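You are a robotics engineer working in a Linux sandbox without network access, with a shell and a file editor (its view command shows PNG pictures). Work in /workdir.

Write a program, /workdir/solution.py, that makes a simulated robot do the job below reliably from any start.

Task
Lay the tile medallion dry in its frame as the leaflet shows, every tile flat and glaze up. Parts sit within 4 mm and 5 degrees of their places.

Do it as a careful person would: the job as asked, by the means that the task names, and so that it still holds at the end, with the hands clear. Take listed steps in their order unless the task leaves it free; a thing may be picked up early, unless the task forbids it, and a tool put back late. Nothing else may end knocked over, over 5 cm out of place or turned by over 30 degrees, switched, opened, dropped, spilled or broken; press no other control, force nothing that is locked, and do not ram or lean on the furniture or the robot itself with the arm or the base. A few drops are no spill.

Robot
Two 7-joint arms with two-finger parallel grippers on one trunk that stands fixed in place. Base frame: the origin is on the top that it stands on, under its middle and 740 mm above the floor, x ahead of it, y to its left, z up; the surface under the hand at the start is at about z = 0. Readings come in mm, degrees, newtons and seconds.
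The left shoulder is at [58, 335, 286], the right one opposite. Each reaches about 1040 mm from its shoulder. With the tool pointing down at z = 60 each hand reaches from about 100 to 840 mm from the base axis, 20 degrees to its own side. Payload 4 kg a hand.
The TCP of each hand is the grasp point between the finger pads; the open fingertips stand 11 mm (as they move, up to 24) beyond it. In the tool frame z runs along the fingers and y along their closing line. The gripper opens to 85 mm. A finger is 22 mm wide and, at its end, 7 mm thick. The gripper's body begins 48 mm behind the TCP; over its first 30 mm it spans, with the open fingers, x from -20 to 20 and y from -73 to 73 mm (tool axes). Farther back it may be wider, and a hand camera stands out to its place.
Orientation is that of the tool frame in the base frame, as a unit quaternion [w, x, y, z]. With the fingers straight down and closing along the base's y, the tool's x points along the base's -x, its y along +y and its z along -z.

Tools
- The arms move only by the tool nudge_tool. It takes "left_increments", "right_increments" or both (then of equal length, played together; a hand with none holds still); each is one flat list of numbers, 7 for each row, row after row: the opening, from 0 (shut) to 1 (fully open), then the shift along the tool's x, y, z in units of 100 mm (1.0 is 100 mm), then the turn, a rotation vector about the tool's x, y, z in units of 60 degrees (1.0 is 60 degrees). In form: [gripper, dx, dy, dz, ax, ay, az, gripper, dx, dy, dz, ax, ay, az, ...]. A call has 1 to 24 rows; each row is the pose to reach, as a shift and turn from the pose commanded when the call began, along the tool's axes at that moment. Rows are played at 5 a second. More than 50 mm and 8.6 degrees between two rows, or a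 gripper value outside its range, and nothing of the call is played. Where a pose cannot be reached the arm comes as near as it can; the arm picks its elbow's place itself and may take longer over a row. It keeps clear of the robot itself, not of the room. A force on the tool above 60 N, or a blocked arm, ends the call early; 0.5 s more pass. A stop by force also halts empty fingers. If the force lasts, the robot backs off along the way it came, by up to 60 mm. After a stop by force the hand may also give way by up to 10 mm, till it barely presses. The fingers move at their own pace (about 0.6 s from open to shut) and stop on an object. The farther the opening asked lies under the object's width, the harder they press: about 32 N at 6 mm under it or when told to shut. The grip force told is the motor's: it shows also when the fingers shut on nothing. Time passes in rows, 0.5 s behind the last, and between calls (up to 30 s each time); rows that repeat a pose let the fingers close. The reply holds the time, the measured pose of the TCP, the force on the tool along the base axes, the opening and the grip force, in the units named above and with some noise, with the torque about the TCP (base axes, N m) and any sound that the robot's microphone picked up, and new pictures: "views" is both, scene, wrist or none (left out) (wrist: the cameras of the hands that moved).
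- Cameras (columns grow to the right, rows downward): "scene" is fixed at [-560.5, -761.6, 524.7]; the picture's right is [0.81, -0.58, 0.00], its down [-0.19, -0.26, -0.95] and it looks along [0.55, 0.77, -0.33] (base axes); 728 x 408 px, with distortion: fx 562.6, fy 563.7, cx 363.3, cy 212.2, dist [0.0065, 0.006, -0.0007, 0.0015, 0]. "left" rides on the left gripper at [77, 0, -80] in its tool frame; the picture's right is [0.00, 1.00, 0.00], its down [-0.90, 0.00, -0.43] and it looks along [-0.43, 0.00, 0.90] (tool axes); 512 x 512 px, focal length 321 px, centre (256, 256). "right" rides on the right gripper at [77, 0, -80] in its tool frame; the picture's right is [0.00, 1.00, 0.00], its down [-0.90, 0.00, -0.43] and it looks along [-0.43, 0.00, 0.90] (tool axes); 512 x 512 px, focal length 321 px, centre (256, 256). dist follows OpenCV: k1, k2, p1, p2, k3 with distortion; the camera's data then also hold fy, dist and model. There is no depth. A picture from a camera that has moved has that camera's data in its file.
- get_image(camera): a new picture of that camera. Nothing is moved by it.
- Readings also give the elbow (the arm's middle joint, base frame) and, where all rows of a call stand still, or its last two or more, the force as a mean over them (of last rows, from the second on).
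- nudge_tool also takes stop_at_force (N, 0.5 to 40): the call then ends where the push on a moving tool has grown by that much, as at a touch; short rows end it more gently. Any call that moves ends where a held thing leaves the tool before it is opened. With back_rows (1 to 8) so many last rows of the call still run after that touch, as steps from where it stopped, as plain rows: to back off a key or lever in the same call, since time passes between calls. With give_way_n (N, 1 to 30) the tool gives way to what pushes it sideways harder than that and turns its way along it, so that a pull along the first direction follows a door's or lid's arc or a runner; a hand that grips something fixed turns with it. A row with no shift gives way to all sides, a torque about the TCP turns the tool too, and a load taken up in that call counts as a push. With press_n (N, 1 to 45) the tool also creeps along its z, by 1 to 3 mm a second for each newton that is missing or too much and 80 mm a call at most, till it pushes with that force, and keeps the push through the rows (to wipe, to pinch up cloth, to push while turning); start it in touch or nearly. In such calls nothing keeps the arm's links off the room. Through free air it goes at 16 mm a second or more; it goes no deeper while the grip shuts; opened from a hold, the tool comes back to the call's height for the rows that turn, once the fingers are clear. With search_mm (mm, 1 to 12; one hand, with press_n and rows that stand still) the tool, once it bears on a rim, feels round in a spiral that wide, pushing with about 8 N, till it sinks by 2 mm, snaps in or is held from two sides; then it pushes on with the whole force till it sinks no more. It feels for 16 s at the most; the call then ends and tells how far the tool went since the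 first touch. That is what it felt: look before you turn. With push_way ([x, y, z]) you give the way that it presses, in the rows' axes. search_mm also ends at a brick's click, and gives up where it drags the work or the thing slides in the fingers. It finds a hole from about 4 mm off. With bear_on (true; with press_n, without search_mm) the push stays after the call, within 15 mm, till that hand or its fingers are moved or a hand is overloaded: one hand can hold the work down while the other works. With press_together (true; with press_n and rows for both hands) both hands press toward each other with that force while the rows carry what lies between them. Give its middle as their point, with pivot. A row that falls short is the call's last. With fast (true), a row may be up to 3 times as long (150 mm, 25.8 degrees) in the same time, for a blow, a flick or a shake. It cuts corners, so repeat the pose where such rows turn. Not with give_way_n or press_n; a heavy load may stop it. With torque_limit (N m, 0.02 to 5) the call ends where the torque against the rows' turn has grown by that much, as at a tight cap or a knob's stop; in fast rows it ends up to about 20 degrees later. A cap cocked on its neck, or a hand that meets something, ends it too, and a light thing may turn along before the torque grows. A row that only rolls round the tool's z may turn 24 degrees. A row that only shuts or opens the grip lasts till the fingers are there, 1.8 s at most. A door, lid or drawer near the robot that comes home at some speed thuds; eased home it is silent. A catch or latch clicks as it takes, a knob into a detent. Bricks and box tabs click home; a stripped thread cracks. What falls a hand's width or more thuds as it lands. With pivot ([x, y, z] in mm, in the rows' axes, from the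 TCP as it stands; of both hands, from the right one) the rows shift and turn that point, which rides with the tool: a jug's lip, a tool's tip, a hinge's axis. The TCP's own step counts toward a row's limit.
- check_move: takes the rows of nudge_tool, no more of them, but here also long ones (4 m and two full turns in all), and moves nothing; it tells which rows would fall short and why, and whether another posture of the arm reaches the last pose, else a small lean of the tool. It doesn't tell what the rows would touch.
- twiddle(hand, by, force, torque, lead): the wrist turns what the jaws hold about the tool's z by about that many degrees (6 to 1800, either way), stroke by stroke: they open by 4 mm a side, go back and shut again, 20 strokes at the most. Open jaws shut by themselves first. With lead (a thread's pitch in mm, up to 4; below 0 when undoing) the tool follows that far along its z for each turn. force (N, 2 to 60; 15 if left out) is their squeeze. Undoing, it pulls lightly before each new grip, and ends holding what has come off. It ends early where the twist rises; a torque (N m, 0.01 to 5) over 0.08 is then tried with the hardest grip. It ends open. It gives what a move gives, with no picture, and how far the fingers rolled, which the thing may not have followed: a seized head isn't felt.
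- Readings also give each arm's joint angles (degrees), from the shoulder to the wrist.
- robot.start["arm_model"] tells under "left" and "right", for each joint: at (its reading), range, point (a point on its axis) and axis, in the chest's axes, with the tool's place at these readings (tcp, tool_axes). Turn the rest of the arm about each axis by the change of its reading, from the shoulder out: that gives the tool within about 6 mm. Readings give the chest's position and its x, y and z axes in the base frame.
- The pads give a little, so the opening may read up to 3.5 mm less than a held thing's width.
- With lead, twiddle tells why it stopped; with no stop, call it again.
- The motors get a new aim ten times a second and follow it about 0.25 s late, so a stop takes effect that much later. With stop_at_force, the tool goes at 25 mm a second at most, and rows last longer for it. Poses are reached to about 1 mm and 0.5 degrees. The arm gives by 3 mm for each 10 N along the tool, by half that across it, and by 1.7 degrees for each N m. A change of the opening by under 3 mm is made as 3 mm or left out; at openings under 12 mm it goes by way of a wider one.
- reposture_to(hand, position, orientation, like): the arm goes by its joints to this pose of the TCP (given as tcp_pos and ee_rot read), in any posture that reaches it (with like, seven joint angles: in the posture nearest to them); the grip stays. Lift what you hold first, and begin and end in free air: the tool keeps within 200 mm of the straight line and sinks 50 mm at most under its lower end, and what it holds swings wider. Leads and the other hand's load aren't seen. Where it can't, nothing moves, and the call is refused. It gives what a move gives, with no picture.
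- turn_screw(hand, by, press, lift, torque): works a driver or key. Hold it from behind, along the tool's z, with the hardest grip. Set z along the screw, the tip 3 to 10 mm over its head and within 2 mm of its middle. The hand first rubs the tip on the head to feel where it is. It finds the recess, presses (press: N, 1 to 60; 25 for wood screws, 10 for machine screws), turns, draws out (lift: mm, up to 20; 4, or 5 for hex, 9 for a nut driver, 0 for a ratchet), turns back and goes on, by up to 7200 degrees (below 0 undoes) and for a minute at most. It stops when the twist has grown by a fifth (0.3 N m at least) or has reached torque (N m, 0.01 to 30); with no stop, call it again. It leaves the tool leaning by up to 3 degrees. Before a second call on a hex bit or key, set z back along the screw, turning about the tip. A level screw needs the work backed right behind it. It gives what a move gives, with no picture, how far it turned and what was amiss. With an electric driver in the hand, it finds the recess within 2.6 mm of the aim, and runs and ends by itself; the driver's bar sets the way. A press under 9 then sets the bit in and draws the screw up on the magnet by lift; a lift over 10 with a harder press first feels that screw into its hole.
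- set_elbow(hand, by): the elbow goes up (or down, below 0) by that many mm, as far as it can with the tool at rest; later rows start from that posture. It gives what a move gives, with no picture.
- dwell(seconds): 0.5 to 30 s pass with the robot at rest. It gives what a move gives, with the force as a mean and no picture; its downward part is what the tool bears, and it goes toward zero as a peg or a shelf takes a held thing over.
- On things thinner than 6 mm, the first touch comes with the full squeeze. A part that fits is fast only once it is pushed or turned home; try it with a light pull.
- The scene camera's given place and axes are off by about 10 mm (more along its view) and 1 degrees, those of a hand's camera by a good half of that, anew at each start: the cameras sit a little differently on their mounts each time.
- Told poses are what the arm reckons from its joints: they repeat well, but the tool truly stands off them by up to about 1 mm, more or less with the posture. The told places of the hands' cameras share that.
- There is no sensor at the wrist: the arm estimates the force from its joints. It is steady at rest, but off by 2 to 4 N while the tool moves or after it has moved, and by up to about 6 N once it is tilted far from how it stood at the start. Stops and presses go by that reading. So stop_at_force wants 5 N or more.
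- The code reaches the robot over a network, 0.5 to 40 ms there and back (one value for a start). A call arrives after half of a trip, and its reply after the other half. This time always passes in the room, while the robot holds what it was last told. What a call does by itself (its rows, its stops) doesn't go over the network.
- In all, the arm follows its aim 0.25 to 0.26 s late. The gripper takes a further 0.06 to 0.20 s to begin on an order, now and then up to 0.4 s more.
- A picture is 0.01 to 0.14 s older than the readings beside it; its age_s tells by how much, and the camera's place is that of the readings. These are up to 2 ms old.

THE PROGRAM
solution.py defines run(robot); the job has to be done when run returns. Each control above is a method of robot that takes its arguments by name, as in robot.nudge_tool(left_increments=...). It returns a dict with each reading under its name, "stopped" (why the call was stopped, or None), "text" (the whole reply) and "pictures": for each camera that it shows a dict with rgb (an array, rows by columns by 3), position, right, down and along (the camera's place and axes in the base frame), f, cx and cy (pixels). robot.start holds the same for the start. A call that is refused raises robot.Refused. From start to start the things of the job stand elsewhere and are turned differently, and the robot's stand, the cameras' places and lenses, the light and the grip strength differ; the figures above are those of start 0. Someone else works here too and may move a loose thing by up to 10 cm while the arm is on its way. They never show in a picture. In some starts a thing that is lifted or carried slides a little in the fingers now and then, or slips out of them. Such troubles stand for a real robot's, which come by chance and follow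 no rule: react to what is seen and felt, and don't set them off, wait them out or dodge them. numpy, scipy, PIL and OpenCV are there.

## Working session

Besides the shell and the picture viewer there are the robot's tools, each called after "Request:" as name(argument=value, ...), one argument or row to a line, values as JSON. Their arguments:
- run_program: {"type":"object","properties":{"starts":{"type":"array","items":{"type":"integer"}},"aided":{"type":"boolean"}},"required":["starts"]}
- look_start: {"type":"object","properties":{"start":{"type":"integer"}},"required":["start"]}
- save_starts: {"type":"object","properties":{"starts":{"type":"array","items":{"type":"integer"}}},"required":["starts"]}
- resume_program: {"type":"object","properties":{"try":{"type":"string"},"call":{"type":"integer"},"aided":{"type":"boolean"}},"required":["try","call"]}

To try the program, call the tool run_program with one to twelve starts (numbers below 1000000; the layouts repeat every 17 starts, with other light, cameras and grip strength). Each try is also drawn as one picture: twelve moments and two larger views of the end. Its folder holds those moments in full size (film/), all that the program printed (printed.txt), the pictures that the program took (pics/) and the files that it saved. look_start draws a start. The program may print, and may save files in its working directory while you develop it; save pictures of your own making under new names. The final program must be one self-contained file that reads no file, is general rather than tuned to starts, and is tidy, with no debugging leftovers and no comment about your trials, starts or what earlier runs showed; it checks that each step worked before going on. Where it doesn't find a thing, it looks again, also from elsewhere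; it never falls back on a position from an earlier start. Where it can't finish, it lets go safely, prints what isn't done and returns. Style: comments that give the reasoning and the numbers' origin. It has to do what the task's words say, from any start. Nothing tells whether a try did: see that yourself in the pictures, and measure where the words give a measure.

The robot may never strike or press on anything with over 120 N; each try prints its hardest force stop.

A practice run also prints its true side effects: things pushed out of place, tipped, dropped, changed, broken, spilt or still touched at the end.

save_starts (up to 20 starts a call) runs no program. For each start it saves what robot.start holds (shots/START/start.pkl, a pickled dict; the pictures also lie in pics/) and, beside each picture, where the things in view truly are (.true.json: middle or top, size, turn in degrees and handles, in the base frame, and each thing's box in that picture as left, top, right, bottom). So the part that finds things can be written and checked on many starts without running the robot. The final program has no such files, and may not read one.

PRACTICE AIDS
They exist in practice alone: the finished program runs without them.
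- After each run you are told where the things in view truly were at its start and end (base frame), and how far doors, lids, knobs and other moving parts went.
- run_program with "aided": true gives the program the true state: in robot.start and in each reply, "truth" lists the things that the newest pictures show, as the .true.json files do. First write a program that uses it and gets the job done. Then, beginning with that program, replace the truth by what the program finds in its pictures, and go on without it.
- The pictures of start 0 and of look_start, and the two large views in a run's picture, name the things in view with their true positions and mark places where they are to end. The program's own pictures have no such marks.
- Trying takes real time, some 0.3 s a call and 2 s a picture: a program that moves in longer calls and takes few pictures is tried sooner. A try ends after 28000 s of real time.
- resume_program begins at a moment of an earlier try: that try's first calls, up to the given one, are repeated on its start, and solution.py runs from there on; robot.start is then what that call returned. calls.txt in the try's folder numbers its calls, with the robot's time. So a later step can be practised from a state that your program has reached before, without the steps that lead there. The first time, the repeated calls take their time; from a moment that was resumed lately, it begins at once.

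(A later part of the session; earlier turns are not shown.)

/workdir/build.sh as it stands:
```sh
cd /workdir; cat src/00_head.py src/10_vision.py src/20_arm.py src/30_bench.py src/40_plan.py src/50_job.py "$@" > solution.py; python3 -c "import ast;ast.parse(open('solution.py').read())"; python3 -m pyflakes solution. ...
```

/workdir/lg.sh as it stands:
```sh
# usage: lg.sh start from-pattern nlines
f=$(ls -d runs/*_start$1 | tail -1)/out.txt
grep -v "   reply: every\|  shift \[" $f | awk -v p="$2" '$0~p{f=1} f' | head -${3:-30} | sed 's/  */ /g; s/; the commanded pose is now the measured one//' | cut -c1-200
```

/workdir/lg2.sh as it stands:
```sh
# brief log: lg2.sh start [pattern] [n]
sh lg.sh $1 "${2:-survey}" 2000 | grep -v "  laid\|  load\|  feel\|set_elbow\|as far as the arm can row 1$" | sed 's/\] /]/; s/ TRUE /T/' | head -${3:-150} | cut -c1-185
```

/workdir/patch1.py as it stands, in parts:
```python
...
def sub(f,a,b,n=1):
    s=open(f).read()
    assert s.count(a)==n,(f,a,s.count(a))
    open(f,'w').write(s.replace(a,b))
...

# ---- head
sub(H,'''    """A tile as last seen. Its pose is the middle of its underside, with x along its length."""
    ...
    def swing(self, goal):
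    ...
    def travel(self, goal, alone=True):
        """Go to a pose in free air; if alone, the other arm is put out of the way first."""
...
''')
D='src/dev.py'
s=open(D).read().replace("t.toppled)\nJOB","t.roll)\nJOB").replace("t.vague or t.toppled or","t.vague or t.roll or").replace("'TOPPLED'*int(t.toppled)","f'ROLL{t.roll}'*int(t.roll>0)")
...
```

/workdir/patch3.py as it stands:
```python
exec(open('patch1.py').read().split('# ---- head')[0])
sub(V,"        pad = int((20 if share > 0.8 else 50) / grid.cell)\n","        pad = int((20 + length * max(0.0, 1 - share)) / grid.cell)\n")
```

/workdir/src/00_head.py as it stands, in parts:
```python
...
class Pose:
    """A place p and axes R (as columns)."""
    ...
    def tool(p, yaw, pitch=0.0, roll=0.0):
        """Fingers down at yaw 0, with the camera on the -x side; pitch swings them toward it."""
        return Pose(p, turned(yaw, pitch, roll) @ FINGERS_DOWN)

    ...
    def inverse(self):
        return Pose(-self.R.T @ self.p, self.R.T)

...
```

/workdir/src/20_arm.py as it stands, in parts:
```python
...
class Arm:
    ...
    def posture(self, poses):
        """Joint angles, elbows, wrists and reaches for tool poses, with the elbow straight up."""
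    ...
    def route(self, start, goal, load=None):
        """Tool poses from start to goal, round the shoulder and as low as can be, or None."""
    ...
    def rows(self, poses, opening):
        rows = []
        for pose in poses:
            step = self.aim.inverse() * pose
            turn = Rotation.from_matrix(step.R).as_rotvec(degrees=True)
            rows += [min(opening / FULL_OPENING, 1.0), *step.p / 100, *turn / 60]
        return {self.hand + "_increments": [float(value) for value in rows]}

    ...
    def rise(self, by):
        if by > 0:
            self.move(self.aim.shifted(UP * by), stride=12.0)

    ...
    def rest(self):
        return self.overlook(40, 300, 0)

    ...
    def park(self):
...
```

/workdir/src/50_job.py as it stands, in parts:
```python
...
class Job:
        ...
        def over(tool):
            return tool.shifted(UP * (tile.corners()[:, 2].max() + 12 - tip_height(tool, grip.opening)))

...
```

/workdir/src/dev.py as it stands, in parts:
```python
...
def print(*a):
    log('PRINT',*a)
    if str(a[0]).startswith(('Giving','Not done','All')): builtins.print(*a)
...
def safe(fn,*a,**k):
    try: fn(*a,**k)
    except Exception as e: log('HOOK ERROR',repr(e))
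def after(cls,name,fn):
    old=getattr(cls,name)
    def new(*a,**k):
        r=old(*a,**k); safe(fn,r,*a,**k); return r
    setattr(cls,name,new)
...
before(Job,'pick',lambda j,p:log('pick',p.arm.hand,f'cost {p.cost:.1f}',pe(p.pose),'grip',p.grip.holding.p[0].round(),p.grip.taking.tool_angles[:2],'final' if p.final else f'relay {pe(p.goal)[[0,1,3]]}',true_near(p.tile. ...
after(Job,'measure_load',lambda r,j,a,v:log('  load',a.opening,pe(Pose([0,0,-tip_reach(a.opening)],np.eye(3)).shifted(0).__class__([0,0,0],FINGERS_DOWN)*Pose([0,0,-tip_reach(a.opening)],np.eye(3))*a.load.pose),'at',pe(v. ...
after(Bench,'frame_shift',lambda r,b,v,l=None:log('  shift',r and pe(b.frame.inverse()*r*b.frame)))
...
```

Request:
run_program(
  starts=[34,35,36,38,39,40,41,42],
  aided=true,
)

```text
start 34: the program ran to its end; ended at 135 s after 79 calls; force stops 0; side effects: medallion tile2 is still touched; picture: runs/013_start34/film.png
truly, at the start (base frame, mm): blue star tile middle [311.0, -186.0, 5.0], turned 105.0 degrees; brown pencil tile middle [457.0, 373.0, 10.0], turned -67.0 degrees; cream wall tile middle [372.0, 90.0, 5.0], turned -131.0 degrees; brown pencil tile middle [165.0, 645.0, 10.0], turned -162.0 degrees; green wall tile middle [214.0, 34.0, 5.0], turned -10.0 degrees; brown pencil tile middle [363.0, -27.0, 10.0], turned -178.0 degrees; cream wall tile middle [416.0, 578.0, 5.0], turned 20.0 degrees; leaflet middle [666.0, 228.0, 133.0], turned -90.0 degrees
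truly, at the end (base frame, mm): blue star tile middle [311.0, -186.0, 5.0], turned 105.0 degrees; brown pencil tile middle [457.0, 373.0, 10.0], turned -67.0 degrees; cream wall tile middle [372.0, 90.0, 5.0], turned -131.0 degrees; brown pencil tile middle [165.0, 645.0, 10.0], turned -162.0 degrees; green wall tile middle [214.0, 34.0, 44.0], turned -10.0 degrees; brown pencil tile middle [363.0, -27.0, 10.0], turned -178.0 degrees; brown pencil tile middle [97.0, -135.0, 10.0], turned -132.0 degrees
CRASH ion.py", line 2075, in new
    r=old(*a,**k); safe(fn,r,*a,**k); return r
TypeError: Job.measure_load() takes 2 positional arguments but 3 were given

start 35: the program ran to its end; ended at 147 s after 86 calls; force stops 0; side effects: medallion tile2 is still touched; picture: runs/013_start35/film.png
truly, at the start (base frame, mm): blue star tile middle [434.0, -145.0, 5.0], turned 39.0 degrees; green wall tile middle [289.0, 232.0, 5.0], turned 103.0 degrees; brown pencil tile middle [191.0, 480.0, 10.0], turned -175.0 degrees; cream wall tile middle [178.0, -178.0, 5.0], turned 162.0 degrees; brown pencil tile middle [90.0, 159.0, 10.0], turned 100.0 degrees; green wall tile middle [246.0, -277.0, 5.0], turned -4.0 degrees; brown pencil tile middle [264.0, -341.0, 10.0], turned 9.0 degrees; cream wall tile middle [444.0, 333.0, 5.0], turned 38.0 degrees; brown pencil tile middle [397.0, -464.0, 10.0], turned 48.0 degrees; leaflet middle [612.0, 18.0, 133.0], turned -85.0 degrees
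truly, at the end (base frame, mm): blue star tile middle [434.0, -145.0, 5.0], turned 39.0 degrees; green wall tile middle [289.0, 232.0, 5.0], turned 103.0 degrees; brown pencil tile middle [191.0, 480.0, 10.0], turned -175.0 degrees; cream wall tile middle [178.0, -178.0, 5.0], turned 162.0 degrees; brown pencil tile middle [90.0, 159.0, 10.0], turned 100.0 degrees; green wall tile middle [246.0, -277.0, 46.0], turned -5.0 degrees; brown pencil tile middle [264.0, -341.0, 10.0], turned 9.0 degrees; brown pencil tile middle [397.0, -464.0, 10.0], turned 48.0 degrees
CRASH ion.py", line 2075, in new
    r=old(*a,**k); safe(fn,r,*a,**k); return r
TypeError: Job.measure_load() takes 2 positional arguments but 3 were given

start 36: the program ran to its end; ended at 145 s after 87 calls; force stops 0; side effects: medallion tile2 is still touched; picture: runs/013_start36/film.png
truly, at the start (base frame, mm): blue star tile middle [306.0, -1.0, 5.0], turned 78.0 degrees; green wall tile middle [206.0, 387.0, 5.0], turned 135.0 degrees; brown pencil tile middle [449.0, 457.0, 10.0], turned -172.0 degrees; cream wall tile middle [474.0, 123.0, 5.0], turned 107.0 degrees; green wall tile middle [114.0, -104.0, 5.0], turned -148.0 degrees; brown pencil tile middle [451.0, -184.0, 10.0], turned 2.0 degrees; cream wall tile middle [455.0, 356.0, 5.0], turned 44.0 degrees; brown pencil tile middle [350.0, -274.0, 10.0], turned 135.0 degrees; leaflet middle [629.0, 210.0, 133.0], turned -91.0 degrees
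truly, at the end (base frame, mm): blue star tile middle [306.0, -1.0, 5.0], turned 78.0 degrees; green wall tile middle [206.0, 387.0, 5.0], turned 135.0 degrees; brown pencil tile middle [449.0, 457.0, 10.0], turned -172.0 degrees; cream wall tile middle [474.0, 123.0, 5.0], turned 107.0 degrees; green wall tile middle [114.0, -104.0, 44.0], turned -148.0 degrees; brown pencil tile middle [451.0, -184.0, 10.0], turned 2.0 degrees; cream wall tile middle [455.0, 356.0, 5.0], turned 44.0 degrees; brown pencil tile middle [350.0, -274.0, 10.0], turned 135.0 degrees
CRASH ion.py", line 2075, in new
    r=old(*a,**k); safe(fn,r,*a,**k); return r
TypeError: Job.measure_load() takes 2 positional arguments but 3 were given

start 38: the program ran to its end; ended at 141 s after 88 calls; force stops 0; side effects: medallion tile2 is still touched; picture: runs/013_start38/film.png
truly, at the start (base frame, mm): blue star tile middle [335.0, -302.0, 5.0], turned 166.0 degrees; green wall tile middle [248.0, 134.0, 5.0], turned -84.0 degrees; brown pencil tile middle [42.0, 214.0, 10.0], turned -37.0 degrees; cream wall tile middle [157.0, -307.0, 5.0], turned -88.0 degrees; brown pencil tile middle [297.0, 346.0, 10.0], turned 174.0 degrees; green wall tile middle [429.0, -307.0, 5.0], turned 107.0 degrees; brown pencil tile middle [333.0, -445.0, 10.0], turned 153.0 degrees; cream wall tile middle [394.0, 133.0, 5.0], turned 8.0 degrees; brown pencil tile middle [268.0, -302.0, 10.0], turned 90.0 degrees; leaflet middle [567.0, -7.0, 133.0], turned -91.0 degrees
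truly, at the end (base frame, mm): blue star tile middle [335.0, -302.0, 5.0], turned 166.0 degrees; green wall tile middle [248.0, 134.0, 5.0], turned -84.0 degrees; brown pencil tile middle [42.0, 214.0, 10.0], turned -37.0 degrees; cream wall tile middle [157.0, -307.0, 5.0], turned -88.0 degrees; brown pencil tile middle [297.0, 346.0, 10.0], turned 174.0 degrees; green wall tile middle [429.0, -307.0, 45.0], turned 107.0 degrees; brown pencil tile middle [333.0, -445.0, 10.0], turned 153.0 degrees; cream wall tile middle [394.0, 133.0, 5.0], turned 8.0 degrees; brown pencil tile middle [268.0, -302.0, 10.0], turned 90.0 degrees; leaflet middle [567.0, -7.0, 133.0], turned -91.0 degrees
CRASH ion.py", line 2075, in new
    r=old(*a,**k); safe(fn,r,*a,**k); return r
TypeError: Job.measure_load() takes 2 positional arguments but 3 were given

start 39: the program ran to its end; ended at 147 s after 80 calls; force stops 0; side effects: medallion tile2 is still touched; picture: runs/013_start39/film.png
truly, at the start (base frame, mm): blue star tile middle [61.0, 77.0, 5.0], turned -173.0 degrees; green wall tile middle [566.0, 253.0, 5.0], turned -15.0 degrees; brown pencil tile middle [712.0, 1.0, 10.0], turned -13.0 degrees; cream wall tile middle [279.0, 76.0, 5.0], turned -142.0 degrees; brown pencil tile middle [751.0, 125.0, 10.0], turned 119.0 degrees; green wall tile middle [318.0, -103.0, 5.0], turned -68.0 degrees; cream wall tile middle [728.0, 306.0, 5.0], turned 85.0 degrees; brown pencil tile middle [300.0, -7.0, 10.0], turned 177.0 degrees; leaflet middle [515.0, -291.0, 133.0], turned -178.0 degrees
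truly, at the end (base frame, mm): blue star tile middle [61.0, 77.0, 5.0], turned -173.0 degrees; green wall tile middle [566.0, 253.0, 5.0], turned -15.0 degrees; brown pencil tile middle [712.0, 1.0, 10.0], turned -13.0 degrees; cream wall tile middle [279.0, 76.0, 5.0], turned -142.0 degrees; brown pencil tile middle [751.0, 125.0, 10.0], turned 119.0 degrees; green wall tile middle [318.0, -102.0, 45.0], turned -68.0 degrees; brown pencil tile middle [152.0, 229.0, 10.0], turned 108.0 degrees; cream wall tile middle [728.0, 306.0, 5.0], turned 85.0 degrees; brown pencil tile middle [300.0, -7.0, 10.0], turned 177.0 degrees; leaflet middle [515.0, -291.0, 133.0], turned -178.0 degrees
CRASH ion.py", line 2075, in new
    r=old(*a,**k); safe(fn,r,*a,**k); return r
TypeError: Job.measure_load() takes 2 positional arguments but 3 were given

start 40: the program ran to its end; ended at 156 s after 99 calls; force stops 0; side effects: medallion tile0 is still touched; picture: runs/013_start40/film.png
truly, at the start (base frame, mm): blue star tile middle [492.0, -77.0, 5.0], turned 31.0 degrees; green wall tile middle [256.0, 157.0, 5.0], turned -46.0 degrees; brown pencil tile middle [323.0, 408.0, 10.0], turned 176.0 degrees; cream wall tile middle [227.0, -263.0, 5.0], turned -152.0 degrees; brown pencil tile middle [438.0, 136.0, 10.0], turned -12.0 degrees; green wall tile middle [402.0, -385.0, 5.0], turned -82.0 degrees; brown pencil tile middle [230.0, -376.0, 10.0], turned 2.0 degrees; cream wall tile middle [532.0, 269.0, 5.0], turned -128.0 degrees; brown pencil tile middle [222.0, -439.0, 10.0], turned 179.0 degrees; leaflet middle [653.0, -79.0, 133.0], turned -93.0 degrees
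truly, at the end (base frame, mm): blue star tile middle [492.0, -77.0, 5.0], turned 31.0 degrees; green wall tile middle [256.0, 158.0, 44.0], turned -46.0 degrees; brown pencil tile middle [323.0, 408.0, 10.0], turned 176.0 degrees; cream wall tile middle [227.0, -263.0, 5.0], turned -152.0 degrees; brown pencil tile middle [438.0, 136.0, 10.0], turned -12.0 degrees; green wall tile middle [402.0, -385.0, 5.0], turned -82.0 degrees; brown pencil tile middle [230.0, -376.0, 10.0], turned 2.0 degrees; cream wall tile middle [532.0, 269.0, 5.0], turned -128.0 degrees; brown pencil tile middle [222.0, -439.0, 10.0], turned 179.0 degrees
CRASH ion.py", line 2075, in new
    r=old(*a,**k); safe(fn,r,*a,**k); return r
TypeError: Job.measure_load() takes 2 positional arguments but 3 were given

start 41: the program ran to its end; ended at 202 s after 119 calls; force stops 0; side effects: medallion tile2 is still touched; picture: runs/013_start41/film.png
truly, at the start (base frame, mm): blue star tile middle [521.0, -128.0, 5.0], turned 161.0 degrees; green wall tile middle [789.0, -29.0, 5.0], turned 24.0 degrees; brown pencil tile middle [675.0, 97.0, 10.0], turned 104.0 degrees; cream wall tile middle [327.0, 101.0, 5.0], turned -146.0 degrees; brown pencil tile middle [931.0, 159.0, 10.0], turned -75.0 degrees; green wall tile middle [342.0, -35.0, 5.0], turned -102.0 degrees; brown pencil tile middle [197.0, -41.0, 10.0], turned -94.0 degrees; cream wall tile middle [752.0, 157.0, 5.0], turned -97.0 degrees; brown pencil tile middle [63.0, 150.0, 10.0], turned 0.0 degrees; leaflet middle [452.0, -299.0, 133.0], turned 177.0 degrees
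truly, at the end (base frame, mm): blue star tile middle [521.0, -128.0, 5.0], turned 161.0 degrees; green wall tile middle [789.0, -29.0, 5.0], turned 24.0 degrees; brown pencil tile middle [675.0, 97.0, 10.0], turned 104.0 degrees; cream wall tile middle [327.0, 101.0, 5.0], turned -146.0 degrees; brown pencil tile middle [931.0, 159.0, 10.0], turned -75.0 degrees; green wall tile middle [281.0, -34.0, 45.0], turned -103.0 degrees; brown pencil tile middle [197.0, -41.0, 10.0], turned -94.0 degrees; cream wall tile middle [752.0, 157.0, 5.0], turned -97.0 degrees; brown pencil tile middle [63.0, 150.0, 10.0], turned 0.0 degrees; leaflet middle [452.0, -299.0, 133.0], turned 177.0 degrees
CRASH ion.py", line 2075, in new
    r=old(*a,**k); safe(fn,r,*a,**k); return r
TypeError: Job.measure_load() takes 2 positional arguments but 3 were given

start 42: the program ran to its end; ended at 173 s after 101 calls; force stops 0; side effects: medallion tile2 is still touched; picture: runs/013_start42/film.png
truly, at the start (base frame, mm): blue star tile middle [206.0, -198.0, 5.0], turned -137.0 degrees; green wall tile middle [291.0, 469.0, 5.0], turned -136.0 degrees; brown pencil tile middle [268.0, 267.0, 10.0], turned 137.0 degrees; brown pencil tile middle [293.0, 366.0, 10.0], turned -12.0 degrees; green wall tile middle [437.0, -51.0, 5.0], turned -102.0 degrees; brown pencil tile middle [335.0, -377.0, 10.0], turned -178.0 degrees; cream wall tile middle [68.0, 117.0, 5.0], turned -146.0 degrees; brown pencil tile middle [426.0, -256.0, 10.0], turned 4.0 degrees; leaflet middle [612.0, 75.0, 133.0], turned -89.0 degrees
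truly, at the end (base frame, mm): blue star tile middle [206.0, -198.0, 5.0], turned -137.0 degrees; green wall tile middle [291.0, 469.0, 5.0], turned -136.0 degrees; brown pencil tile middle [268.0, 267.0, 10.0], turned 137.0 degrees; cream wall tile middle [72.0, -141.0, 5.0], turned -94.0 degrees; brown pencil tile middle [293.0, 366.0, 10.0], turned -12.0 degrees; green wall tile middle [471.0, -141.0, 45.0], turned -102.0 degrees; brown pencil tile middle [335.0, -377.0, 10.0], turned -178.0 degrees; cream wall tile middle [68.0, 117.0, 5.0], turned -146.0 degrees; brown pencil tile middle [426.0, -256.0, 10.0], turned 4.0 degrees; leaflet middle [612.0, 75.0, 133.0], turned -89.0 degrees
CRASH ion.py", line 2075, in new
    r=old(*a,**k); safe(fn,r,*a,**k); return r
TypeError: Job.measure_load() takes 2 positional arguments but 3 were given
```

```bash
cd /workdir && python3 - <<'E'
s=open('src/dev.py').read()
s=s.replace("""        r=old(*a,**k); safe(fn,r,*a,**k); return r
    setattr(cls,name,new)""","""        r=old(*a,**k); safe(fn,r,*a,**k); return r
    setattr(cls,name,staticmethod(new) if isinstance(cls.__dict__[name],staticmethod) else new)""")
s=s.replace("after(Job,'measure_load',lambda r,j,a,v:","after(Job,'measure_load',lambda r,a,v:")
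open('src/dev.py','w').write(s)
E
sh build.sh src/dev.py src/drop.py; grep -h "OBJECTED\|PRINT\|survey" runs/013*/out.txt | cut -c1-170
```

```text
2143 solution.py
[62 92s v19] survey frame [309.7 260.2 -90. ] leaflet [572. 228. 180.] [array([-1.5,  2.1,  3.1,  0.2, -0. , -0.5]), array([-0.7,  1.8, -3.7, -0.2,  0.4,  0.2])] [('s', 1
[23 49s v7]   OBJECTED left [346.1 -46.2 226.8] [346.1 -46.2 226.8] 1
[24 49s v7]   OBJECTED left [337.7 -68.8 298.6] [337.7 -68.8 298.6] 1
[25 49s v7]   OBJECTED left [298.8 -71.5 221. ] [298.8 -71.5 221. ] 1
[67 96s v19] survey frame [309.7   9.9 -90. ] leaflet [ 519.1   10.  -174. ] [array([ 1.5, -2.7, -2. , -0.7,  0.1, -0. ]), array([-1.1, -4.4, -2.7, -0.8, -0.2,  0.1])] [(
[62 92s v19] survey frame [310.5 160.  -90.1] leaflet [540. 212. 180.] [array([-2. , -3.5,  1.1,  0.2,  0. ,  0.5]), array([ 0.5,  2.1,  1.2, -0.2, -0.6, -0.1])] [('s', 1
[65 124s v19]   OBJECTED left [128.  -96.4 129.5] [128.  -96.4 129.5] 1
[66 124s v19]   OBJECTED left [ 113.9 -105.3  177.6] [ 113.9 -105.3  177.6] 1
[67 124s v19]   OBJECTED left [153.8 -80.3 121.2] [153.8 -80.3 121.2] 1
[68 124s v19]   OBJECTED left [ 101.3 -113.1  129.6] [ 101.3 -113.1  129.6] 1
[24 51s v7]   OBJECTED left [ 276.  -156.8  226.9] [ 276.  -156.8  226.9] 1
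[25 51s v7]   OBJECTED left [ 262.6 -176.7  298.6] [ 262.6 -176.7  298.6] 1
[26 51s v7]   OBJECTED left [ 224.1 -170.4  220.9] [ 224.1 -170.4  220.9] 1
[27 51s v7]   OBJECTED left [ 299.8 -142.6  226.9] [ 299.8 -142.6  226.9] 1
[28 51s v7]   OBJECTED left [ 327.7 -143.2  218.8] [ 327.7 -143.2  218.8] 1
[29 51s v7]   OBJECTED left [ 248.5 -159.6  226.9] [ 248.5 -159.6  226.9] 1
[30 51s v7]   OBJECTED left [243.6 -33.4 226.8] [243.6 -33.4 226.8] 1
[31 51s v7]   OBJECTED left [222.  -22.5 298.4] [222.  -22.5 298.4] 1
[32 51s v7]   OBJECTED left [191.7 -47.  220.7] [191.7 -47.  220.7] 1
[33 51s v7]   OBJECTED left [218.3 -44.5 226.8] [218.3 -44.5 226.8] 1
[34 51s v7]   OBJECTED left [295.2 -19.8 218.7] [295.2 -19.8 218.7] 1
[35 51s v7]   OBJECTED left [271.2 -34.  226.8] [271.2 -34.  226.8] 1
[69 92s v17] survey frame [260.  -91.  -90.2] leaflet [472.  -8. 180.] [array([-0.4, -5.6, -7.3,  0.3, -0. , -0.2]), array([-2.8, -4.5, -2.6, -0.2, -0.5,  0.1])] [('s', 1
[63 99s v19] survey frame [510.1  39.7 179.9] leaflet [ 511.  -199.7   92. ] [array([ 1.1, -5.4,  3.9, -0.3,  0.1, -0.1]), array([-8.2, -1.9,  2.5, -0.6,  0.6, -0.1])] [(
[23 50s v7]   OBJECTED left [343.  -96.7 226.9] [343.  -96.7 226.9] 1
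[24 50s v7]   OBJECTED left [ 333.2 -118.6  298.6] [ 333.2 -118.6  298.6] 1
[25 50s v7]   OBJECTED left [ 294.1 -118.7  221.1] [ 294.1 -118.7  221.1] 1
[65 96s v19] survey frame [309.  -39.8 -90. ] leaflet [561.4 -74.2 178. ] [array([-1.1, -1.2, -6.4, -0.4, -0.1, -0.2]), array([-3.4,  1.6, -3.8, -0.6,  0.3,  0.6])] [('s'
[78 133s v21] PRINT Setback: the right arm was stopped (stopped in row 3 (right hand): the held thing left the tool; the commanded pose is now the measured one).
[81 136s v21]   OBJECTED right [243.3 167.7 129.4] [243.3 167.7 129.4] 1
[82 136s v21]   OBJECTED right [265.1 145.1 129.7] [265.1 145.1 129.7] 1
[63 96s v19] survey frame [509.5  39.7 180. ] leaflet [ 457.3 -209.5   86. ] [array([-0.4, -5. ,  7.7, -0.3, -0.6, -1. ]), array([-3. , -2.8,  6.2, -0.1, -0.4, -0.3])] [(
[73 137s v21] PRINT Setback: the green tile is no longer where it was seen.
[99 175s v25] PRINT Setback: the left arm was stopped (stopped in row 3 (left hand): the held thing left the tool; the commanded pose is now the measured one).
[23 49s v7]   OBJECTED left [290.9 -49.4 226.9] [290.9 -49.4 226.9] 1
[24 49s v7]   OBJECTED left [280.1 -71.  298.6] [280.1 -71.  298.6] 1
[25 49s v7]   OBJECTED left [241.2 -69.8 220.8] [241.2 -69.8 220.8] 1
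[65 93s v19] survey frame [260.2  10.  -90. ] leaflet [520.  72. 180.] [array([-4.3,  1.1,  3.2, -0.3, -0.1, -0.1]), array([ 1.4,  4.7, -0.1, -0.1,  0.3, -0.1])] [('s', 1
[75 135s v21] PRINT Setback: the green tile is no longer where it was seen.
```

Request:
run_program(
  starts=[34,38,39,41],
  aided=true,
)

```text
start 34: the program ran to its end; ended at 791 s after 648 calls; force stops 0; side effects: none; picture: runs/014_start34/film.png
truly, at the start (base frame, mm): blue star tile middle [311.0, -186.0, 5.0], turned 105.0 degrees; brown pencil tile middle [457.0, 373.0, 10.0], turned -67.0 degrees; cream wall tile middle [372.0, 90.0, 5.0], turned -131.0 degrees; brown pencil tile middle [165.0, 645.0, 10.0], turned -162.0 degrees; green wall tile middle [214.0, 34.0, 5.0], turned -10.0 degrees; brown pencil tile middle [363.0, -27.0, 10.0], turned -178.0 degrees; cream wall tile middle [416.0, 578.0, 5.0], turned 20.0 degrees; leaflet middle [666.0, 228.0, 133.0], turned -90.0 degrees
truly, at the end (base frame, mm): blue star tile middle [310.0, 260.0, 17.0], turned 0.0 degrees; green wall tile middle [260.0, 285.0, 17.0], turned 90.0 degrees; brown pencil tile middle [317.0, 342.0, 22.0], turned 0.0 degrees; cream wall tile middle [335.0, 310.0, 17.0], turned 0.0 degrees; brown pencil tile middle [302.0, 178.0, 22.0], turned 180.0 degrees; green wall tile middle [360.0, 236.0, 17.0], turned 90.0 degrees; brown pencil tile middle [392.0, 253.0, 22.0], turned -90.0 degrees; cream wall tile middle [285.0, 211.0, 17.0], turned 0.0 degrees; brown pencil tile middle [228.0, 268.0, 22.0], turned -90.0 degrees
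All nine tiles lie in their places.

start 38: the program ran to its end; ended at 1183 s after 893 calls; force stops 0; side effects: none; picture: runs/014_start38/film.png
truly, at the start (base frame, mm): blue star tile middle [335.0, -302.0, 5.0], turned 166.0 degrees; green wall tile middle [248.0, 134.0, 5.0], turned -84.0 degrees; brown pencil tile middle [42.0, 214.0, 10.0], turned -37.0 degrees; cream wall tile middle [157.0, -307.0, 5.0], turned -88.0 degrees; brown pencil tile middle [297.0, 346.0, 10.0], turned 174.0 degrees; green wall tile middle [429.0, -307.0, 5.0], turned 107.0 degrees; brown pencil tile middle [333.0, -445.0, 10.0], turned 153.0 degrees; cream wall tile middle [394.0, 133.0, 5.0], turned 8.0 degrees; brown pencil tile middle [268.0, -302.0, 10.0], turned 90.0 degrees; leaflet middle [567.0, -7.0, 133.0], turned -91.0 degrees
truly, at the end (base frame, mm): blue star tile middle [260.0, -90.0, 17.0], turned -90.0 degrees; green wall tile middle [211.0, -66.0, 17.0], turned -90.0 degrees; brown pencil tile middle [342.0, -97.0, 22.0], turned 90.0 degrees; cream wall tile middle [236.0, -140.0, 17.0], turned 0.0 degrees; brown pencil tile middle [267.0, -8.0, 22.0], turned -180.0 degrees; green wall tile middle [310.0, -115.0, 17.0], turned 90.0 degrees; brown pencil tile middle [178.0, -83.0, 22.0], turned -90.0 degrees; cream wall tile middle [285.0, -40.0, 17.0], turned 0.0 degrees; brown pencil tile middle [253.0, -173.0, 22.0], turned -180.0 degrees
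All nine tiles lie in their places.

start 39: the program ran to its end; ended at 713 s after 567 calls; force stops 0; side effects: none; picture: runs/014_start39/film.png
truly, at the start (base frame, mm): blue star tile middle [61.0, 77.0, 5.0], turned -173.0 degrees; green wall tile middle [566.0, 253.0, 5.0], turned -15.0 degrees; brown pencil tile middle [712.0, 1.0, 10.0], turned -13.0 degrees; cream wall tile middle [279.0, 76.0, 5.0], turned -142.0 degrees; brown pencil tile middle [751.0, 125.0, 10.0], turned 119.0 degrees; green wall tile middle [318.0, -103.0, 5.0], turned -68.0 degrees; cream wall tile middle [728.0, 306.0, 5.0], turned 85.0 degrees; brown pencil tile middle [300.0, -7.0, 10.0], turned 177.0 degrees; leaflet middle [515.0, -291.0, 133.0], turned -178.0 degrees
truly, at the end (base frame, mm): blue star tile middle [510.0, 39.0, 17.0], turned -90.0 degrees; green wall tile middle [535.0, 89.0, 17.0], turned 0.0 degrees; brown pencil tile middle [592.0, 28.0, 26.0], turned -90.0 degrees; cream wall tile middle [461.0, 65.0, 17.0], turned -90.0 degrees; brown pencil tile middle [518.0, 122.0, 22.0], turned 180.0 degrees; green wall tile middle [486.0, -10.0, 17.0], turned 0.0 degrees; brown pencil tile middle [428.0, 47.0, 22.0], turned 90.0 degrees; cream wall tile middle [560.0, 15.0, 17.0], turned -90.0 degrees; brown pencil tile middle [502.0, -42.0, 22.0], turned -180.0 degrees
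All nine tiles lie in their places.

start 41: the program ran to its end; ended at 782 s after 641 calls; force stops 0; side effects: none; picture: runs/014_start41/film.png
truly, at the start (base frame, mm): blue star tile middle [521.0, -128.0, 5.0], turned 161.0 degrees; green wall tile middle [789.0, -29.0, 5.0], turned 24.0 degrees; brown pencil tile middle [675.0, 97.0, 10.0], turned 104.0 degrees; cream wall tile middle [327.0, 101.0, 5.0], turned -146.0 degrees; brown pencil tile middle [931.0, 159.0, 10.0], turned -75.0 degrees; green wall tile middle [342.0, -35.0, 5.0], turned -102.0 degrees; brown pencil tile middle [197.0, -41.0, 10.0], turned -94.0 degrees; cream wall tile middle [752.0, 157.0, 5.0], turned -97.0 degrees; brown pencil tile middle [63.0, 150.0, 10.0], turned 0.0 degrees; leaflet middle [452.0, -299.0, 133.0], turned 177.0 degrees
truly, at the end (base frame, mm): blue star tile middle [509.0, 40.0, 17.0], turned 180.0 degrees; green wall tile middle [535.0, 91.0, 17.0], turned 0.0 degrees; brown pencil tile middle [502.0, -43.0, 22.0], turned -180.0 degrees; cream wall tile middle [560.0, 15.0, 17.0], turned -90.0 degrees; brown pencil tile middle [931.0, 159.0, 10.0], turned -75.0 degrees; green wall tile middle [486.0, -10.0, 17.0], turned -180.0 degrees; brown pencil tile middle [197.0, -41.0, 10.0], turned -94.0 degrees; cream wall tile middle [459.0, 66.0, 17.0], turned -90.0 degrees; brown pencil tile middle [63.0, 150.0, 10.0], turned 0.0 degrees; leaflet middle [452.0, -299.0, 133.0], turned 177.0 degrees
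Giving up: too many tries have not helped.
Not done: left pencil tile, bottom pencil tile, right pencil tile
```

```bash
cd /workdir && sh lg.sh 39 "===== left pencil" 200 | grep -v "laid [a-z ]*\(green\|cream\|star\)\|set_elbow\|as far as" | head -40; echo; sh lg2.sh 41 "===== top pencil" 75
```

```text
[415 541s v85] ===== left pencil tile
[419 543s v86] pick left cost 0.5 [711.4 0.4 -0.1 166.8 0. 0. ] grip 20.0 [0. 5.] final TRUE [712.0, 1.0, 10.0] y-13.0 t0 z[0.0, 20.0]
[427 552s v87] feel True left [0.1 0.8 3.2] tip -0.0 load None
[434 560s v88] load 12.7 [-17. 0. -13.4 0. -5. 0. ] at [711.7 -0.1 39.4 166.7 0.1 -0.1] TRUE [713.0, 1.0, 50.0] y-13.0 t0 z[40.0, 60.0]
[437 565s v88] DROPPED at 188
[437 565s v88] PRINT Setback: dropped for practice.
[439 568s v88] ===== left pencil tile
[442 570s v89] find True [686.8 5.6 10. 145.8 -7.2 -0. ] TRUE [688.0, 6.0, 20.0] y-34.0 t8 z[0.0, 40.0]
[445 571s v90] find True [685. 4.4 10.5 146.1 -6.9 6.9] TRUE [688.0, 6.0, 20.0] y-34.0 t8 z[0.0, 40.0]
[448 573s v91] find True [686.9 5.8 10.1 145.6 -7.2 0. ] TRUE [688.0, 6.0, 20.0] y-34.0 t8 z[0.0, 40.0]
[449 573s v91] pick left cost 0.9 [686.9 5.8 10.1 145.6 -7.2 0. ] grip 29.0 [0. 5.] final TRUE [688.0, 6.0, 20.0] y-34.0 t8 z[0.0, 40.0]
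[455 580s v92] feel False left [-0.5 0. -0.4] tip 25.3 load None
[460 585s v93] load 13.3 [-26.3 0. -14.4 0. -5. 0. ] at [682.6 7.5 50.3 145.7 -7.6 -0.2] TRUE [688.0, 5.0, 60.0] y-34.0 t8 z[40.0, 81.0]
[463 588s v94] load 13.3 [-26.3 0. -14.4 0. -5. 0. ] at [594.1 31. 40.1 89.9 0.1 0. ] TRUE [595.0, 28.0, 51.0] y-90.0 t3 z[40.0, 62.0]
[465 591s v95] load 13.3 [-26.3 0. -14.4 0. -5. 0. ] at [593.6 30.5 23.5 89.9 0.1 0. ] TRUE [594.0, 27.0, 34.0] y-90.0 t3 z[23.0, 46.0]
[469 596s v95] feel False left [ 0.8 -0.5 3.2] tip 31.2 load 19.9
[471 598s v95] feel True left [ 0.5 -0.2 4.9] tip 25.2 load 14.7
[471 598s v95] PRINT The left pencil tile stands 2 mm high; trying again.
[473 600s v96] load 13.3 [-26.3 0. -14.4 0. -5. 0. ] at [590. 32. 40.1 89.3 0.8 -0.1] TRUE [591.0, 29.0, 52.0] y-91.0 t3 z[38.0, 66.0]
[477 604s v97] load 12.7 [-26.3 0. -14.4 0. -5. 0. ] at [593.8 30.6 24.1 89.7 0.1 -0.2] TRUE [595.0, 27.0, 36.0] y-90.0 t2 z[23.0, 49.0]
[479 607s v97] feel True left [ 0.7 -0.6 4.3] tip 32.3 load 21.1
[482 610s v97] feel True left [ 0.9 -0.1 4.6] tip 25.0 load 14.5
[488 616s v98] laid left pencil tile [-0. 0.1] -0.0 [592.1 32.5] TRUE [592.0, 28.0, 26.0] y-90.0 t3 z[12.0, 40.0]
[491 619s v99] laid top pencil tile [0.2 0.3] -0.0 [502.8 -42.6] TRUE [502.0, -42.0, 22.0] y-180.0 t0 z[12.0, 32.0]
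[491 619s v99] laid left pencil tile [-0.4 0.1] -0.1 [592.5 32.5] TRUE [592.0, 28.0, 26.0] y-90.0 t3 z[12.0, 40.0]
[491 619s v99] ===== bottom pencil tile
[495 622s v100] pick left cost 0.8 [751.3 123.4 -0.1 118.9 0. -0. ] grip 20.0 [0. 5.] final TRUE [751.0, 125.0, 10.0] y119.0 t0 z[0.0, 20.0]
[501 628s v101] feel True left [0.1 0.1 3.3] tip 0.2 load None
[506 634s v102] load 12.7 [-16.7 0. -13.2 0. -5. 0. ] at [750.4 122.9 39.3 118.6 -0. 0.2] TRUE [751.0, 124.0, 49.0] y119.0 t0 z[39.0, 59.0]
[510 639s v103] load 12.7 [-16.7 0. -13.2 0. -5. 0. ] at [518.3 124.7 39.4 179.6 -0.1 0.2] TRUE [519.0, 126.0, 49.0] y180.0 t0 z[39.0, 60.0]
[513 642s v104] load 12.7 [-16.7 0. -13.2 0. -5. 0. ] at [518.6 123.4 25.9 179.6 -0.1 0.3] TRUE [519.0, 125.0, 36.0] y180.0 t0 z[25.0, 46.0]
[515 645s v104] feel True left [ 0.5 -0.5 3.2] tip 30.9 load 20.2
[517 648s v104] feel True left [ 0.4 -0.1 2.8] tip 23.0 load 12.3
[521 652s v105] laid bottom pencil tile [-0.4 -0.2] -0.0 [517.6 121.9] TRUE [517.0, 122.0, 22.0] y180.0 t0 z[12.0, 32.0]
[521 652s v105] ===== right pencil tile
[529 664s v106] pick right cost 1.2 [152.5 229.3 -0.1 -72.3 0. -0. ] grip 42.0 [0. 5.] final TRUE [152.0, 229.0, 10.0] y108.0 t0 z[0.0, 20.0]
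[537 673s v107] feel False left [0.3 0.3 3.3] tip 0.2 load None
[543 679s v108] load 12.7 [-39.3 0. -15.9 0. -5. 0. ] at [151.9 230.5 40.8 -71.9 -0. -0.1] TRUE [152.0, 229.0, 51.0] y108.0 t0 z[41.0, 61.0]
[546 683s v109] load 12.7 [-39.3 0. -15.9 0. -5. 0. ] at [425.3 48.4 40.3 -90.1 -0.3 0.2] TRUE [425.0, 47.0, 51.0] y90.0 t1 z[40.0, 61.0]
[550 686s v110] load 12.7 [-39.3 0. -15.9 0. -5. 0. ] at [426.3 49.5 36.3 -90.1 -0. -0.2] TRUE [426.0, 48.0, 46.0] y90.0 t0 z[36.0, 56.0]

[338 473s v67]===== top pencil tile
[342 476s v68]pick left cost 0.1 [674.3 96.9 -0. 103.9 0. 0. ] grip 8.0 [0. 0.] finalT[675.0, 97.0, 10.0] y104.0 t0 z[0.0, 20.0]
[349 483s v69]feel False left [-0.1 0. 2.5] tip -0.5 load None
[354 489s v70]load 12.8 [ -7.7 0. -11.2 0. 0. 0. ] at [673.9 97. 40.5 103.7 -0.1 0.3]T[675.0, 97.0, 48.0] y104.0 t1 z[37.0, 60.0]
[356 492s v71]load 12.8 [ -7.7 0. -11.2 0. 0. 0. ] at [499.8 -46.9 40.6 179.5 -0.1 -0.1]T[500.0, -47.0, 48.0] y180.0 t1 z[37.0, 60.0]
[358 494s v72]load 12.8 [ -7.7 0. -11.2 0. 0. 0. ] at [ 499.4 -46.5 24.3 -180. -0.1 -0.1]T[499.0, -46.0, 32.0] y-180.0 t1 z[21.0, 43.0]
[361 497s v72]feel True left [ 0.4 -0.7 4.9] tip 33.0 load 22.0
[364 500s v72]feel True left [ 0.1 -0.2 4.5] tip 25.1 load 14.1
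[370 506s v73]laid top pencil tile [0.1 0. ] -0.0 [502.3 -42.3]T[502.0, -43.0, 22.0] y-180.0 t0 z[12.0, 32.0]
[370 506s v73]===== left pencil tile
[372 511s v73]reply: right hand would fall short row 8, 9 (row 8: the arm would meet the robot's body; short by 24.0 mm and 58.0 degrees; another posture of the arm reaches the last pos
[372 511s v73]OBJECTED right [ 87.9 149.8 127.8] [ 87.9 149.8 127.8] 1
[373 511s v73]reply: right hand would fall short row 8, 9 (row 8: the arm would meet the robot's body; short by 23.0 mm and 60.0 degrees; another posture of the arm reaches the last pos
[373 511s v73]OBJECTED right [ 75.5 149.9 177.2] [ 75.5 149.9 177.2] 1
[374 511s v73]reply: right hand would fall short row 9 (row 9: the arm would meet the robot's body; short by 33.0 mm and 77.0 degrees; another posture of the arm reaches the last pose)
[374 511s v73]OBJECTED right [ 85.3 138.5 127.8] [ 85.3 138.5 127.8] 1
[375 511s v73]reply: right hand would fall short row 8, 9 (row 8: joint 6, 7 at its end (1 is at the shoulder); short by 14.0 mm and 34.0 degrees; another posture of the arm reaches the
[375 511s v73]OBJECTED right [117.5 149.8 116.8] [117.5 149.8 116.8] 1
[376 511s v73]reply: right hand would fall short row 7, 8, 9 (row 7: joint 6, 7 at its end (1 is at the shoulder); short by 12.0 mm and 31.0 degrees; another posture of the arm reaches 
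[376 511s v73]OBJECTED right [ 85.5 161.2 127.8] [ 85.5 161.2 127.8] 1
[377 511s v73]reply: right hand would fall short row 8, 9 (row 8: the arm would meet the robot's body; short by 29.0 mm and 69.0 degrees; another posture of the arm reaches the last pos
[377 511s v73]OBJECTED right [ 56.5 149.8 130.7] [ 56.5 149.8 130.7] 1
[378 511s v73]reply: left hand would fall short row 8, 9 (row 8: the arm would meet the robot's body; short by 4.0 mm and 20.0 degrees; another posture of the arm reaches the last pose)
[378 511s v73]OBJECTED left [ 58.5 150.7 246.4] [ 58.5 150.7 246.4] 1
[379 511s v73]reply: left hand would fall short row 8, 9 (row 8: the arm would meet the robot's body; short by 3.0 mm and 18.0 degrees; another posture of the arm reaches the last pose)
[379 511s v73]OBJECTED left [ 75.9 150.7 177.2] [ 75.9 150.7 177.2] 1
[380 511s v73]reply: left hand would fall short row 8, 9 (row 8: joint 4 at its end (1 is at the shoulder); short by 29.0 mm and 148.0 degrees; another posture of the arm reaches the la
[380 511s v73]OBJECTED left [ 25.8 150.6 125.7] [ 25.8 150.6 125.7] 1
[381 511s v73]reply: left hand would fall short row 8, 9 (row 8: the arm would meet the robot's body; short by 3.0 mm and 14.0 degrees; another posture of the arm reaches the last pose)
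[381 511s v73]OBJECTED left [ 32.1 150.7 175.4] [ 32.1 150.7 175.4] 1
[382 511s v73]reply: left hand would fall short row 8, 9 (row 8: the arm would meet the robot's body; short by 29.0 mm and 151.0 degrees; another posture of the arm reaches the last pos
[382 511s v73]OBJECTED left [ -9.7 150.7 162.3] [ -9.7 150.7 162.3] 1
[383 511s v73]reply: left hand would fall short row 9 (row 9: joint 6, 7 at its end (1 is at the shoulder); short by 5.0 mm and 14.0 degrees; another posture of the arm reaches the last
[383 511s v73]OBJECTED left [ 34.6 138.4 175.4] [ 34.6 138.4 175.4] 1
[383 511s v73]PRINT Setback: no hand can look at [ 61. 150.].
[386 516s v74]laid upper green tile [-0.8 0.2] 0.3 [485.2 -10.5]T[486.0, -10.0, 17.0] y-180.0 t0 z[12.0, 22.0]
[386 516s v74]laid star tile [ 1.2 -0.6] -0.1 [508.2 40.3]T[509.0, 40.0, 17.0] y180.0 t0 z[12.0, 22.0]
[386 516s v74]laid left cream tile [-0.4 -0.3] 0.3 [559.8 15. ]T[560.0, 15.0, 17.0] y-90.0 t0 z[12.0, 22.0]
[386 516s v74]laid lower green tile [ 0.3 -0.8] -0.2 [534.2 90.5]T[535.0, 91.0, 17.0] y0.0 t0 z[12.0, 22.0]
[386 516s v74]laid right cream tile [ 1.1 -1.1] -0.4 [458.4 65.9]T[459.0, 66.0, 17.0] y-90.0 t0 z[12.0, 22.0]
[386 516s v74]laid top pencil tile [0.2 0.3] 0.0 [502.1 -42.5]T[502.0, -43.0, 22.0] y-180.0 t0 z[12.0, 32.0]
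[386 516s v74]===== left pencil tile
[388 520s v74]reply: right hand would fall short row 8, 9 (row 8: the arm would meet the robot's body; short by 24.0 mm and 58.0 degrees; another posture of the arm reaches the last pos
[388 520s v74]OBJECTED right [ 87.9 149.8 127.8] [ 87.9 149.8 127.8] 1
[389 520s v74]reply: right hand would fall short row 8, 9 (row 8: the arm would meet the robot's body; short by 23.0 mm and 60.0 degrees; another posture of the arm reaches the last pos
[389 520s v74]OBJECTED right [ 75.5 149.9 177.2] [ 75.5 149.9 177.2] 1
[390 520s v74]reply: right hand would fall short row 9 (row 9: the arm would meet the robot's body; short by 33.0 mm and 77.0 degrees; another posture of the arm reaches the last pose)
[390 520s v74]OBJECTED right [ 85.3 138.5 127.8] [ 85.3 138.5 127.8] 1
[391 520s v74]reply: right hand would fall short row 8, 9 (row 8: joint 6, 7 at its end (1 is at the shoulder); short by 14.0 mm and 34.0 degrees; another posture of the arm reaches the
[391 520s v74]OBJECTED right [117.5 149.8 116.8] [117.5 149.8 116.8] 1
[392 520s v74]reply: right hand would fall short row 7, 8, 9 (row 7: joint 6, 7 at its end (1 is at the shoulder); short by 12.0 mm and 31.0 degrees; another posture of the arm reaches 
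[392 520s v74]OBJECTED right [ 85.5 161.2 127.8] [ 85.5 161.2 127.8] 1
[393 520s v74]reply: right hand would fall short row 8, 9 (row 8: the arm would meet the robot's body; short by 29.0 mm and 69.0 degrees; another posture of the arm reaches the last pos
[393 520s v74]OBJECTED right [ 56.5 149.8 130.7] [ 56.5 149.8 130.7] 1
[394 520s v74]reply: left hand would fall short row 8, 9 (row 8: the arm would meet the robot's body; short by 4.0 mm and 20.0 degrees; another posture of the arm reaches the last pose)
[394 520s v74]OBJECTED left [ 58.5 150.7 246.4] [ 58.5 150.7 246.4] 1
[395 520s v74]reply: left hand would fall short row 8, 9 (row 8: the arm would meet the robot's body; short by 3.0 mm and 18.0 degrees; another posture of the arm reaches the last pose)
[395 520s v74]OBJECTED left [ 75.9 150.7 177.2] [ 75.9 150.7 177.2] 1
[396 520s v74]reply: left hand would fall short row 8, 9 (row 8: joint 4 at its end (1 is at the shoulder); short by 29.0 mm and 148.0 degrees; another posture of the arm reaches the la
[396 520s v74]OBJECTED left [ 25.8 150.6 125.7] [ 25.8 150.6 125.7] 1
[397 520s v74]reply: left hand would fall short row 8, 9 (row 8: the arm would meet the robot's body; short by 3.0 mm and 14.0 degrees; another posture of the arm reaches the last pose)
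[397 520s v74]OBJECTED left [ 32.1 150.7 175.4] [ 32.1 150.7 175.4] 1
[398 520s v74]reply: left hand would fall short row 8 (row 8: the arm would meet the robot's body; short by 39.0 mm and 204.0 degrees; another posture of the arm reaches the last pose)
[398 520s v74]OBJECTED left [ -9.7 150.7 162.3] [ -9.7 150.7 162.3] 1
[399 520s v74]reply: left hand would fall short row 9 (row 9: joint 6, 7 at its end (1 is at the shoulder); short by 5.0 mm and 14.0 degrees; another posture of the arm reaches the last
[399 520s v74]OBJECTED left [ 34.6 138.4 175.4] [ 34.6 138.4 175.4] 1
[399 520s v74]PRINT Setback: no hand can look at [ 61. 150.].
[402 525s v75]laid upper green tile [-0.9 0. ] 0.3 [485.3 -10.3]T[486.0, -10.0, 17.0] y-180.0 t0 z[12.0, 22.0]
[402 525s v75]laid star tile [ 1.1 -0.7] 0.0 [508.3 40.5]T[509.0, 40.0, 17.0] y180.0 t0 z[12.0, 22.0]
[402 525s v75]laid left cream tile [-0.6 -0.7] 0.5 [560. 15.4]T[560.0, 15.0, 17.0] y-90.0 t0 z[12.0, 22.0]
[402 525s v75]laid lower green tile [ 0.2 -1. ] -0.2 [534.3 90.8]T[535.0, 91.0, 17.0] y0.0 t0 z[12.0, 22.0]
[402 525s v75]laid right cream tile [ 1. -1.2] -0.4 [458.4 66. ]T[459.0, 66.0, 17.0] y-90.0 t0 z[12.0, 22.0]
[402 525s v75]laid top pencil tile [0.4 0.4] 0.1 [501.9 -42.7]T[502.0, -43.0, 22.0] y-180.0 t0 z[12.0, 32.0]
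[402 525s v75]===== left pencil tile
[404 529s v75]reply: right hand would fall short row 8, 9 (row 8: the arm would meet the robot's body; short by 24.0 mm and 58.0 degrees; another posture of the arm reaches the last pos
```

```bash
cd /workdir && cat > patch4.py <<'E'
exec(open('patch1.py').read().split('# ---- head')[0])
sub(A,'''        rows = []
        for pose in poses:
            step = self.aim.inverse() * pose
            turn = Rotation.from_matrix(step.R).as_rotvec(degrees=True)
''','''        rows, turn = [], np.zeros(3)
        for pose in poses:
            step = self.aim.inverse() * pose
            # Beyond half a turn, the rotation vector has to go on growing instead of flipping over.
            short = Rotation.from_matrix(step.R).as_rotvec(degrees=True)
            long = short * (1 - 360 / max(np.linalg.norm(short), 1e-6))
            turn = long if np.linalg.norm(long - turn) < np.linalg.norm(short - turn) else short
''')
E
python3 patch4.py; cat > /tmp/test.py <<'E'

def run(robot):
    job=Job(robot); arm=job.arms[1]
    for a in job.arms: a.rise(a.rest.p[2]-20-a.aim.p[2])
    for a in job.arms: a.swing(a.rest)
    for goal in (Pose.tool([87.9,149.8,127.8],0),Pose.tool([87.9,149.8,127.8],180)):
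      for arm in job.arms:
        track=arm.route(arm.aim,goal)
        if not track: print('no route'); continue
        rows=arm.rows(track[::15],85); k=arm.hand+'_increments'
        print(arm.hand,np.array(rows[k]).reshape(-1,7)[:,6].round(1))
        t=robot.check_move(**rows)['text']; print(t[:160])
        R=np.array(rows[k]).reshape(-1,7); R[:,4:]=Rotation.from_rotvec(R[:,4:]*60,degrees=True).as_rotvec(degrees=True)/60
        t=robot.check_move(**{k:[float(x) for x in R.ravel()]})['text']; print(t[:160])
        t=robot.check_move(**arm.rows(track[::6],85))['text']; print(t[:160])
        try: arm.travel(goal); print('got there',arm.body.reading[arm.hand+'_joint angles'],arm.posture([goal])[0].round())
        except Trouble as e: print(e)
        arm.park()
E
sh build.sh /tmp/test.py
```

```text
2056 solution.py
```

Request:
run_program(
  starts=[41],
  aided=true,
)

```text
start 41: the program ran to its end; ended at 55 s after 19 calls; force stops 0; side effects: none; picture: runs/015_start41/film.png
truly, at the start (base frame, mm): blue star tile middle [521.0, -128.0, 5.0], turned 161.0 degrees; green wall tile middle [789.0, -29.0, 5.0], turned 24.0 degrees; brown pencil tile middle [675.0, 97.0, 10.0], turned 104.0 degrees; cream wall tile middle [327.0, 101.0, 5.0], turned -146.0 degrees; brown pencil tile middle [931.0, 159.0, 10.0], turned -75.0 degrees; green wall tile middle [342.0, -35.0, 5.0], turned -102.0 degrees; brown pencil tile middle [197.0, -41.0, 10.0], turned -94.0 degrees; cream wall tile middle [752.0, 157.0, 5.0], turned -97.0 degrees; brown pencil tile middle [63.0, 150.0, 10.0], turned 0.0 degrees; leaflet middle [452.0, -299.0, 133.0], turned 177.0 degrees
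truly, at the end (base frame, mm): blue star tile middle [521.0, -128.0, 5.0], turned 161.0 degrees; green wall tile middle [789.0, -29.0, 5.0], turned 24.0 degrees; brown pencil tile middle [675.0, 97.0, 10.0], turned 104.0 degrees; cream wall tile middle [327.0, 101.0, 5.0], turned -146.0 degrees; brown pencil tile middle [931.0, 159.0, 10.0], turned -75.0 degrees; green wall tile middle [342.0, -35.0, 5.0], turned -102.0 degrees; brown pencil tile middle [197.0, -41.0, 10.0], turned -94.0 degrees; cream wall tile middle [752.0, 157.0, 5.0], turned -97.0 degrees; brown pencil tile middle [63.0, 150.0, 10.0], turned 0.0 degrees; leaflet middle [452.0, -299.0, 133.0], turned 177.0 degrees
no route
right [ 0.  -0.5 -0.9 -1.4 -1.8 -2.3 -2.8 -3.2 -3.7]
every row is in reach
right hand would fall short: row 8, 9 (row 8: the arm would meet the robot's body; short by 23.0 mm and 58.0 degrees; another posture of the arm reaches the las
every row is in reach
got there [78.2, 35.0, -12.9, 94.4, 9.5, 51.6, 85.2] [[87. 34.  0. 95. -0. 51. 93.]]
no route
right [-0.  -0.1 -0.2 -0.3 -0.3 -0.4 -0.5 -0.6 -0.7]
every row is in reach
every row is in reach
every row is in reach
got there [92.8, 34.1, 9.6, 95.0, -7.0, 51.6, -80.3] [[ 87.  34.   0.  95.  -0.  51. -87.]]
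```

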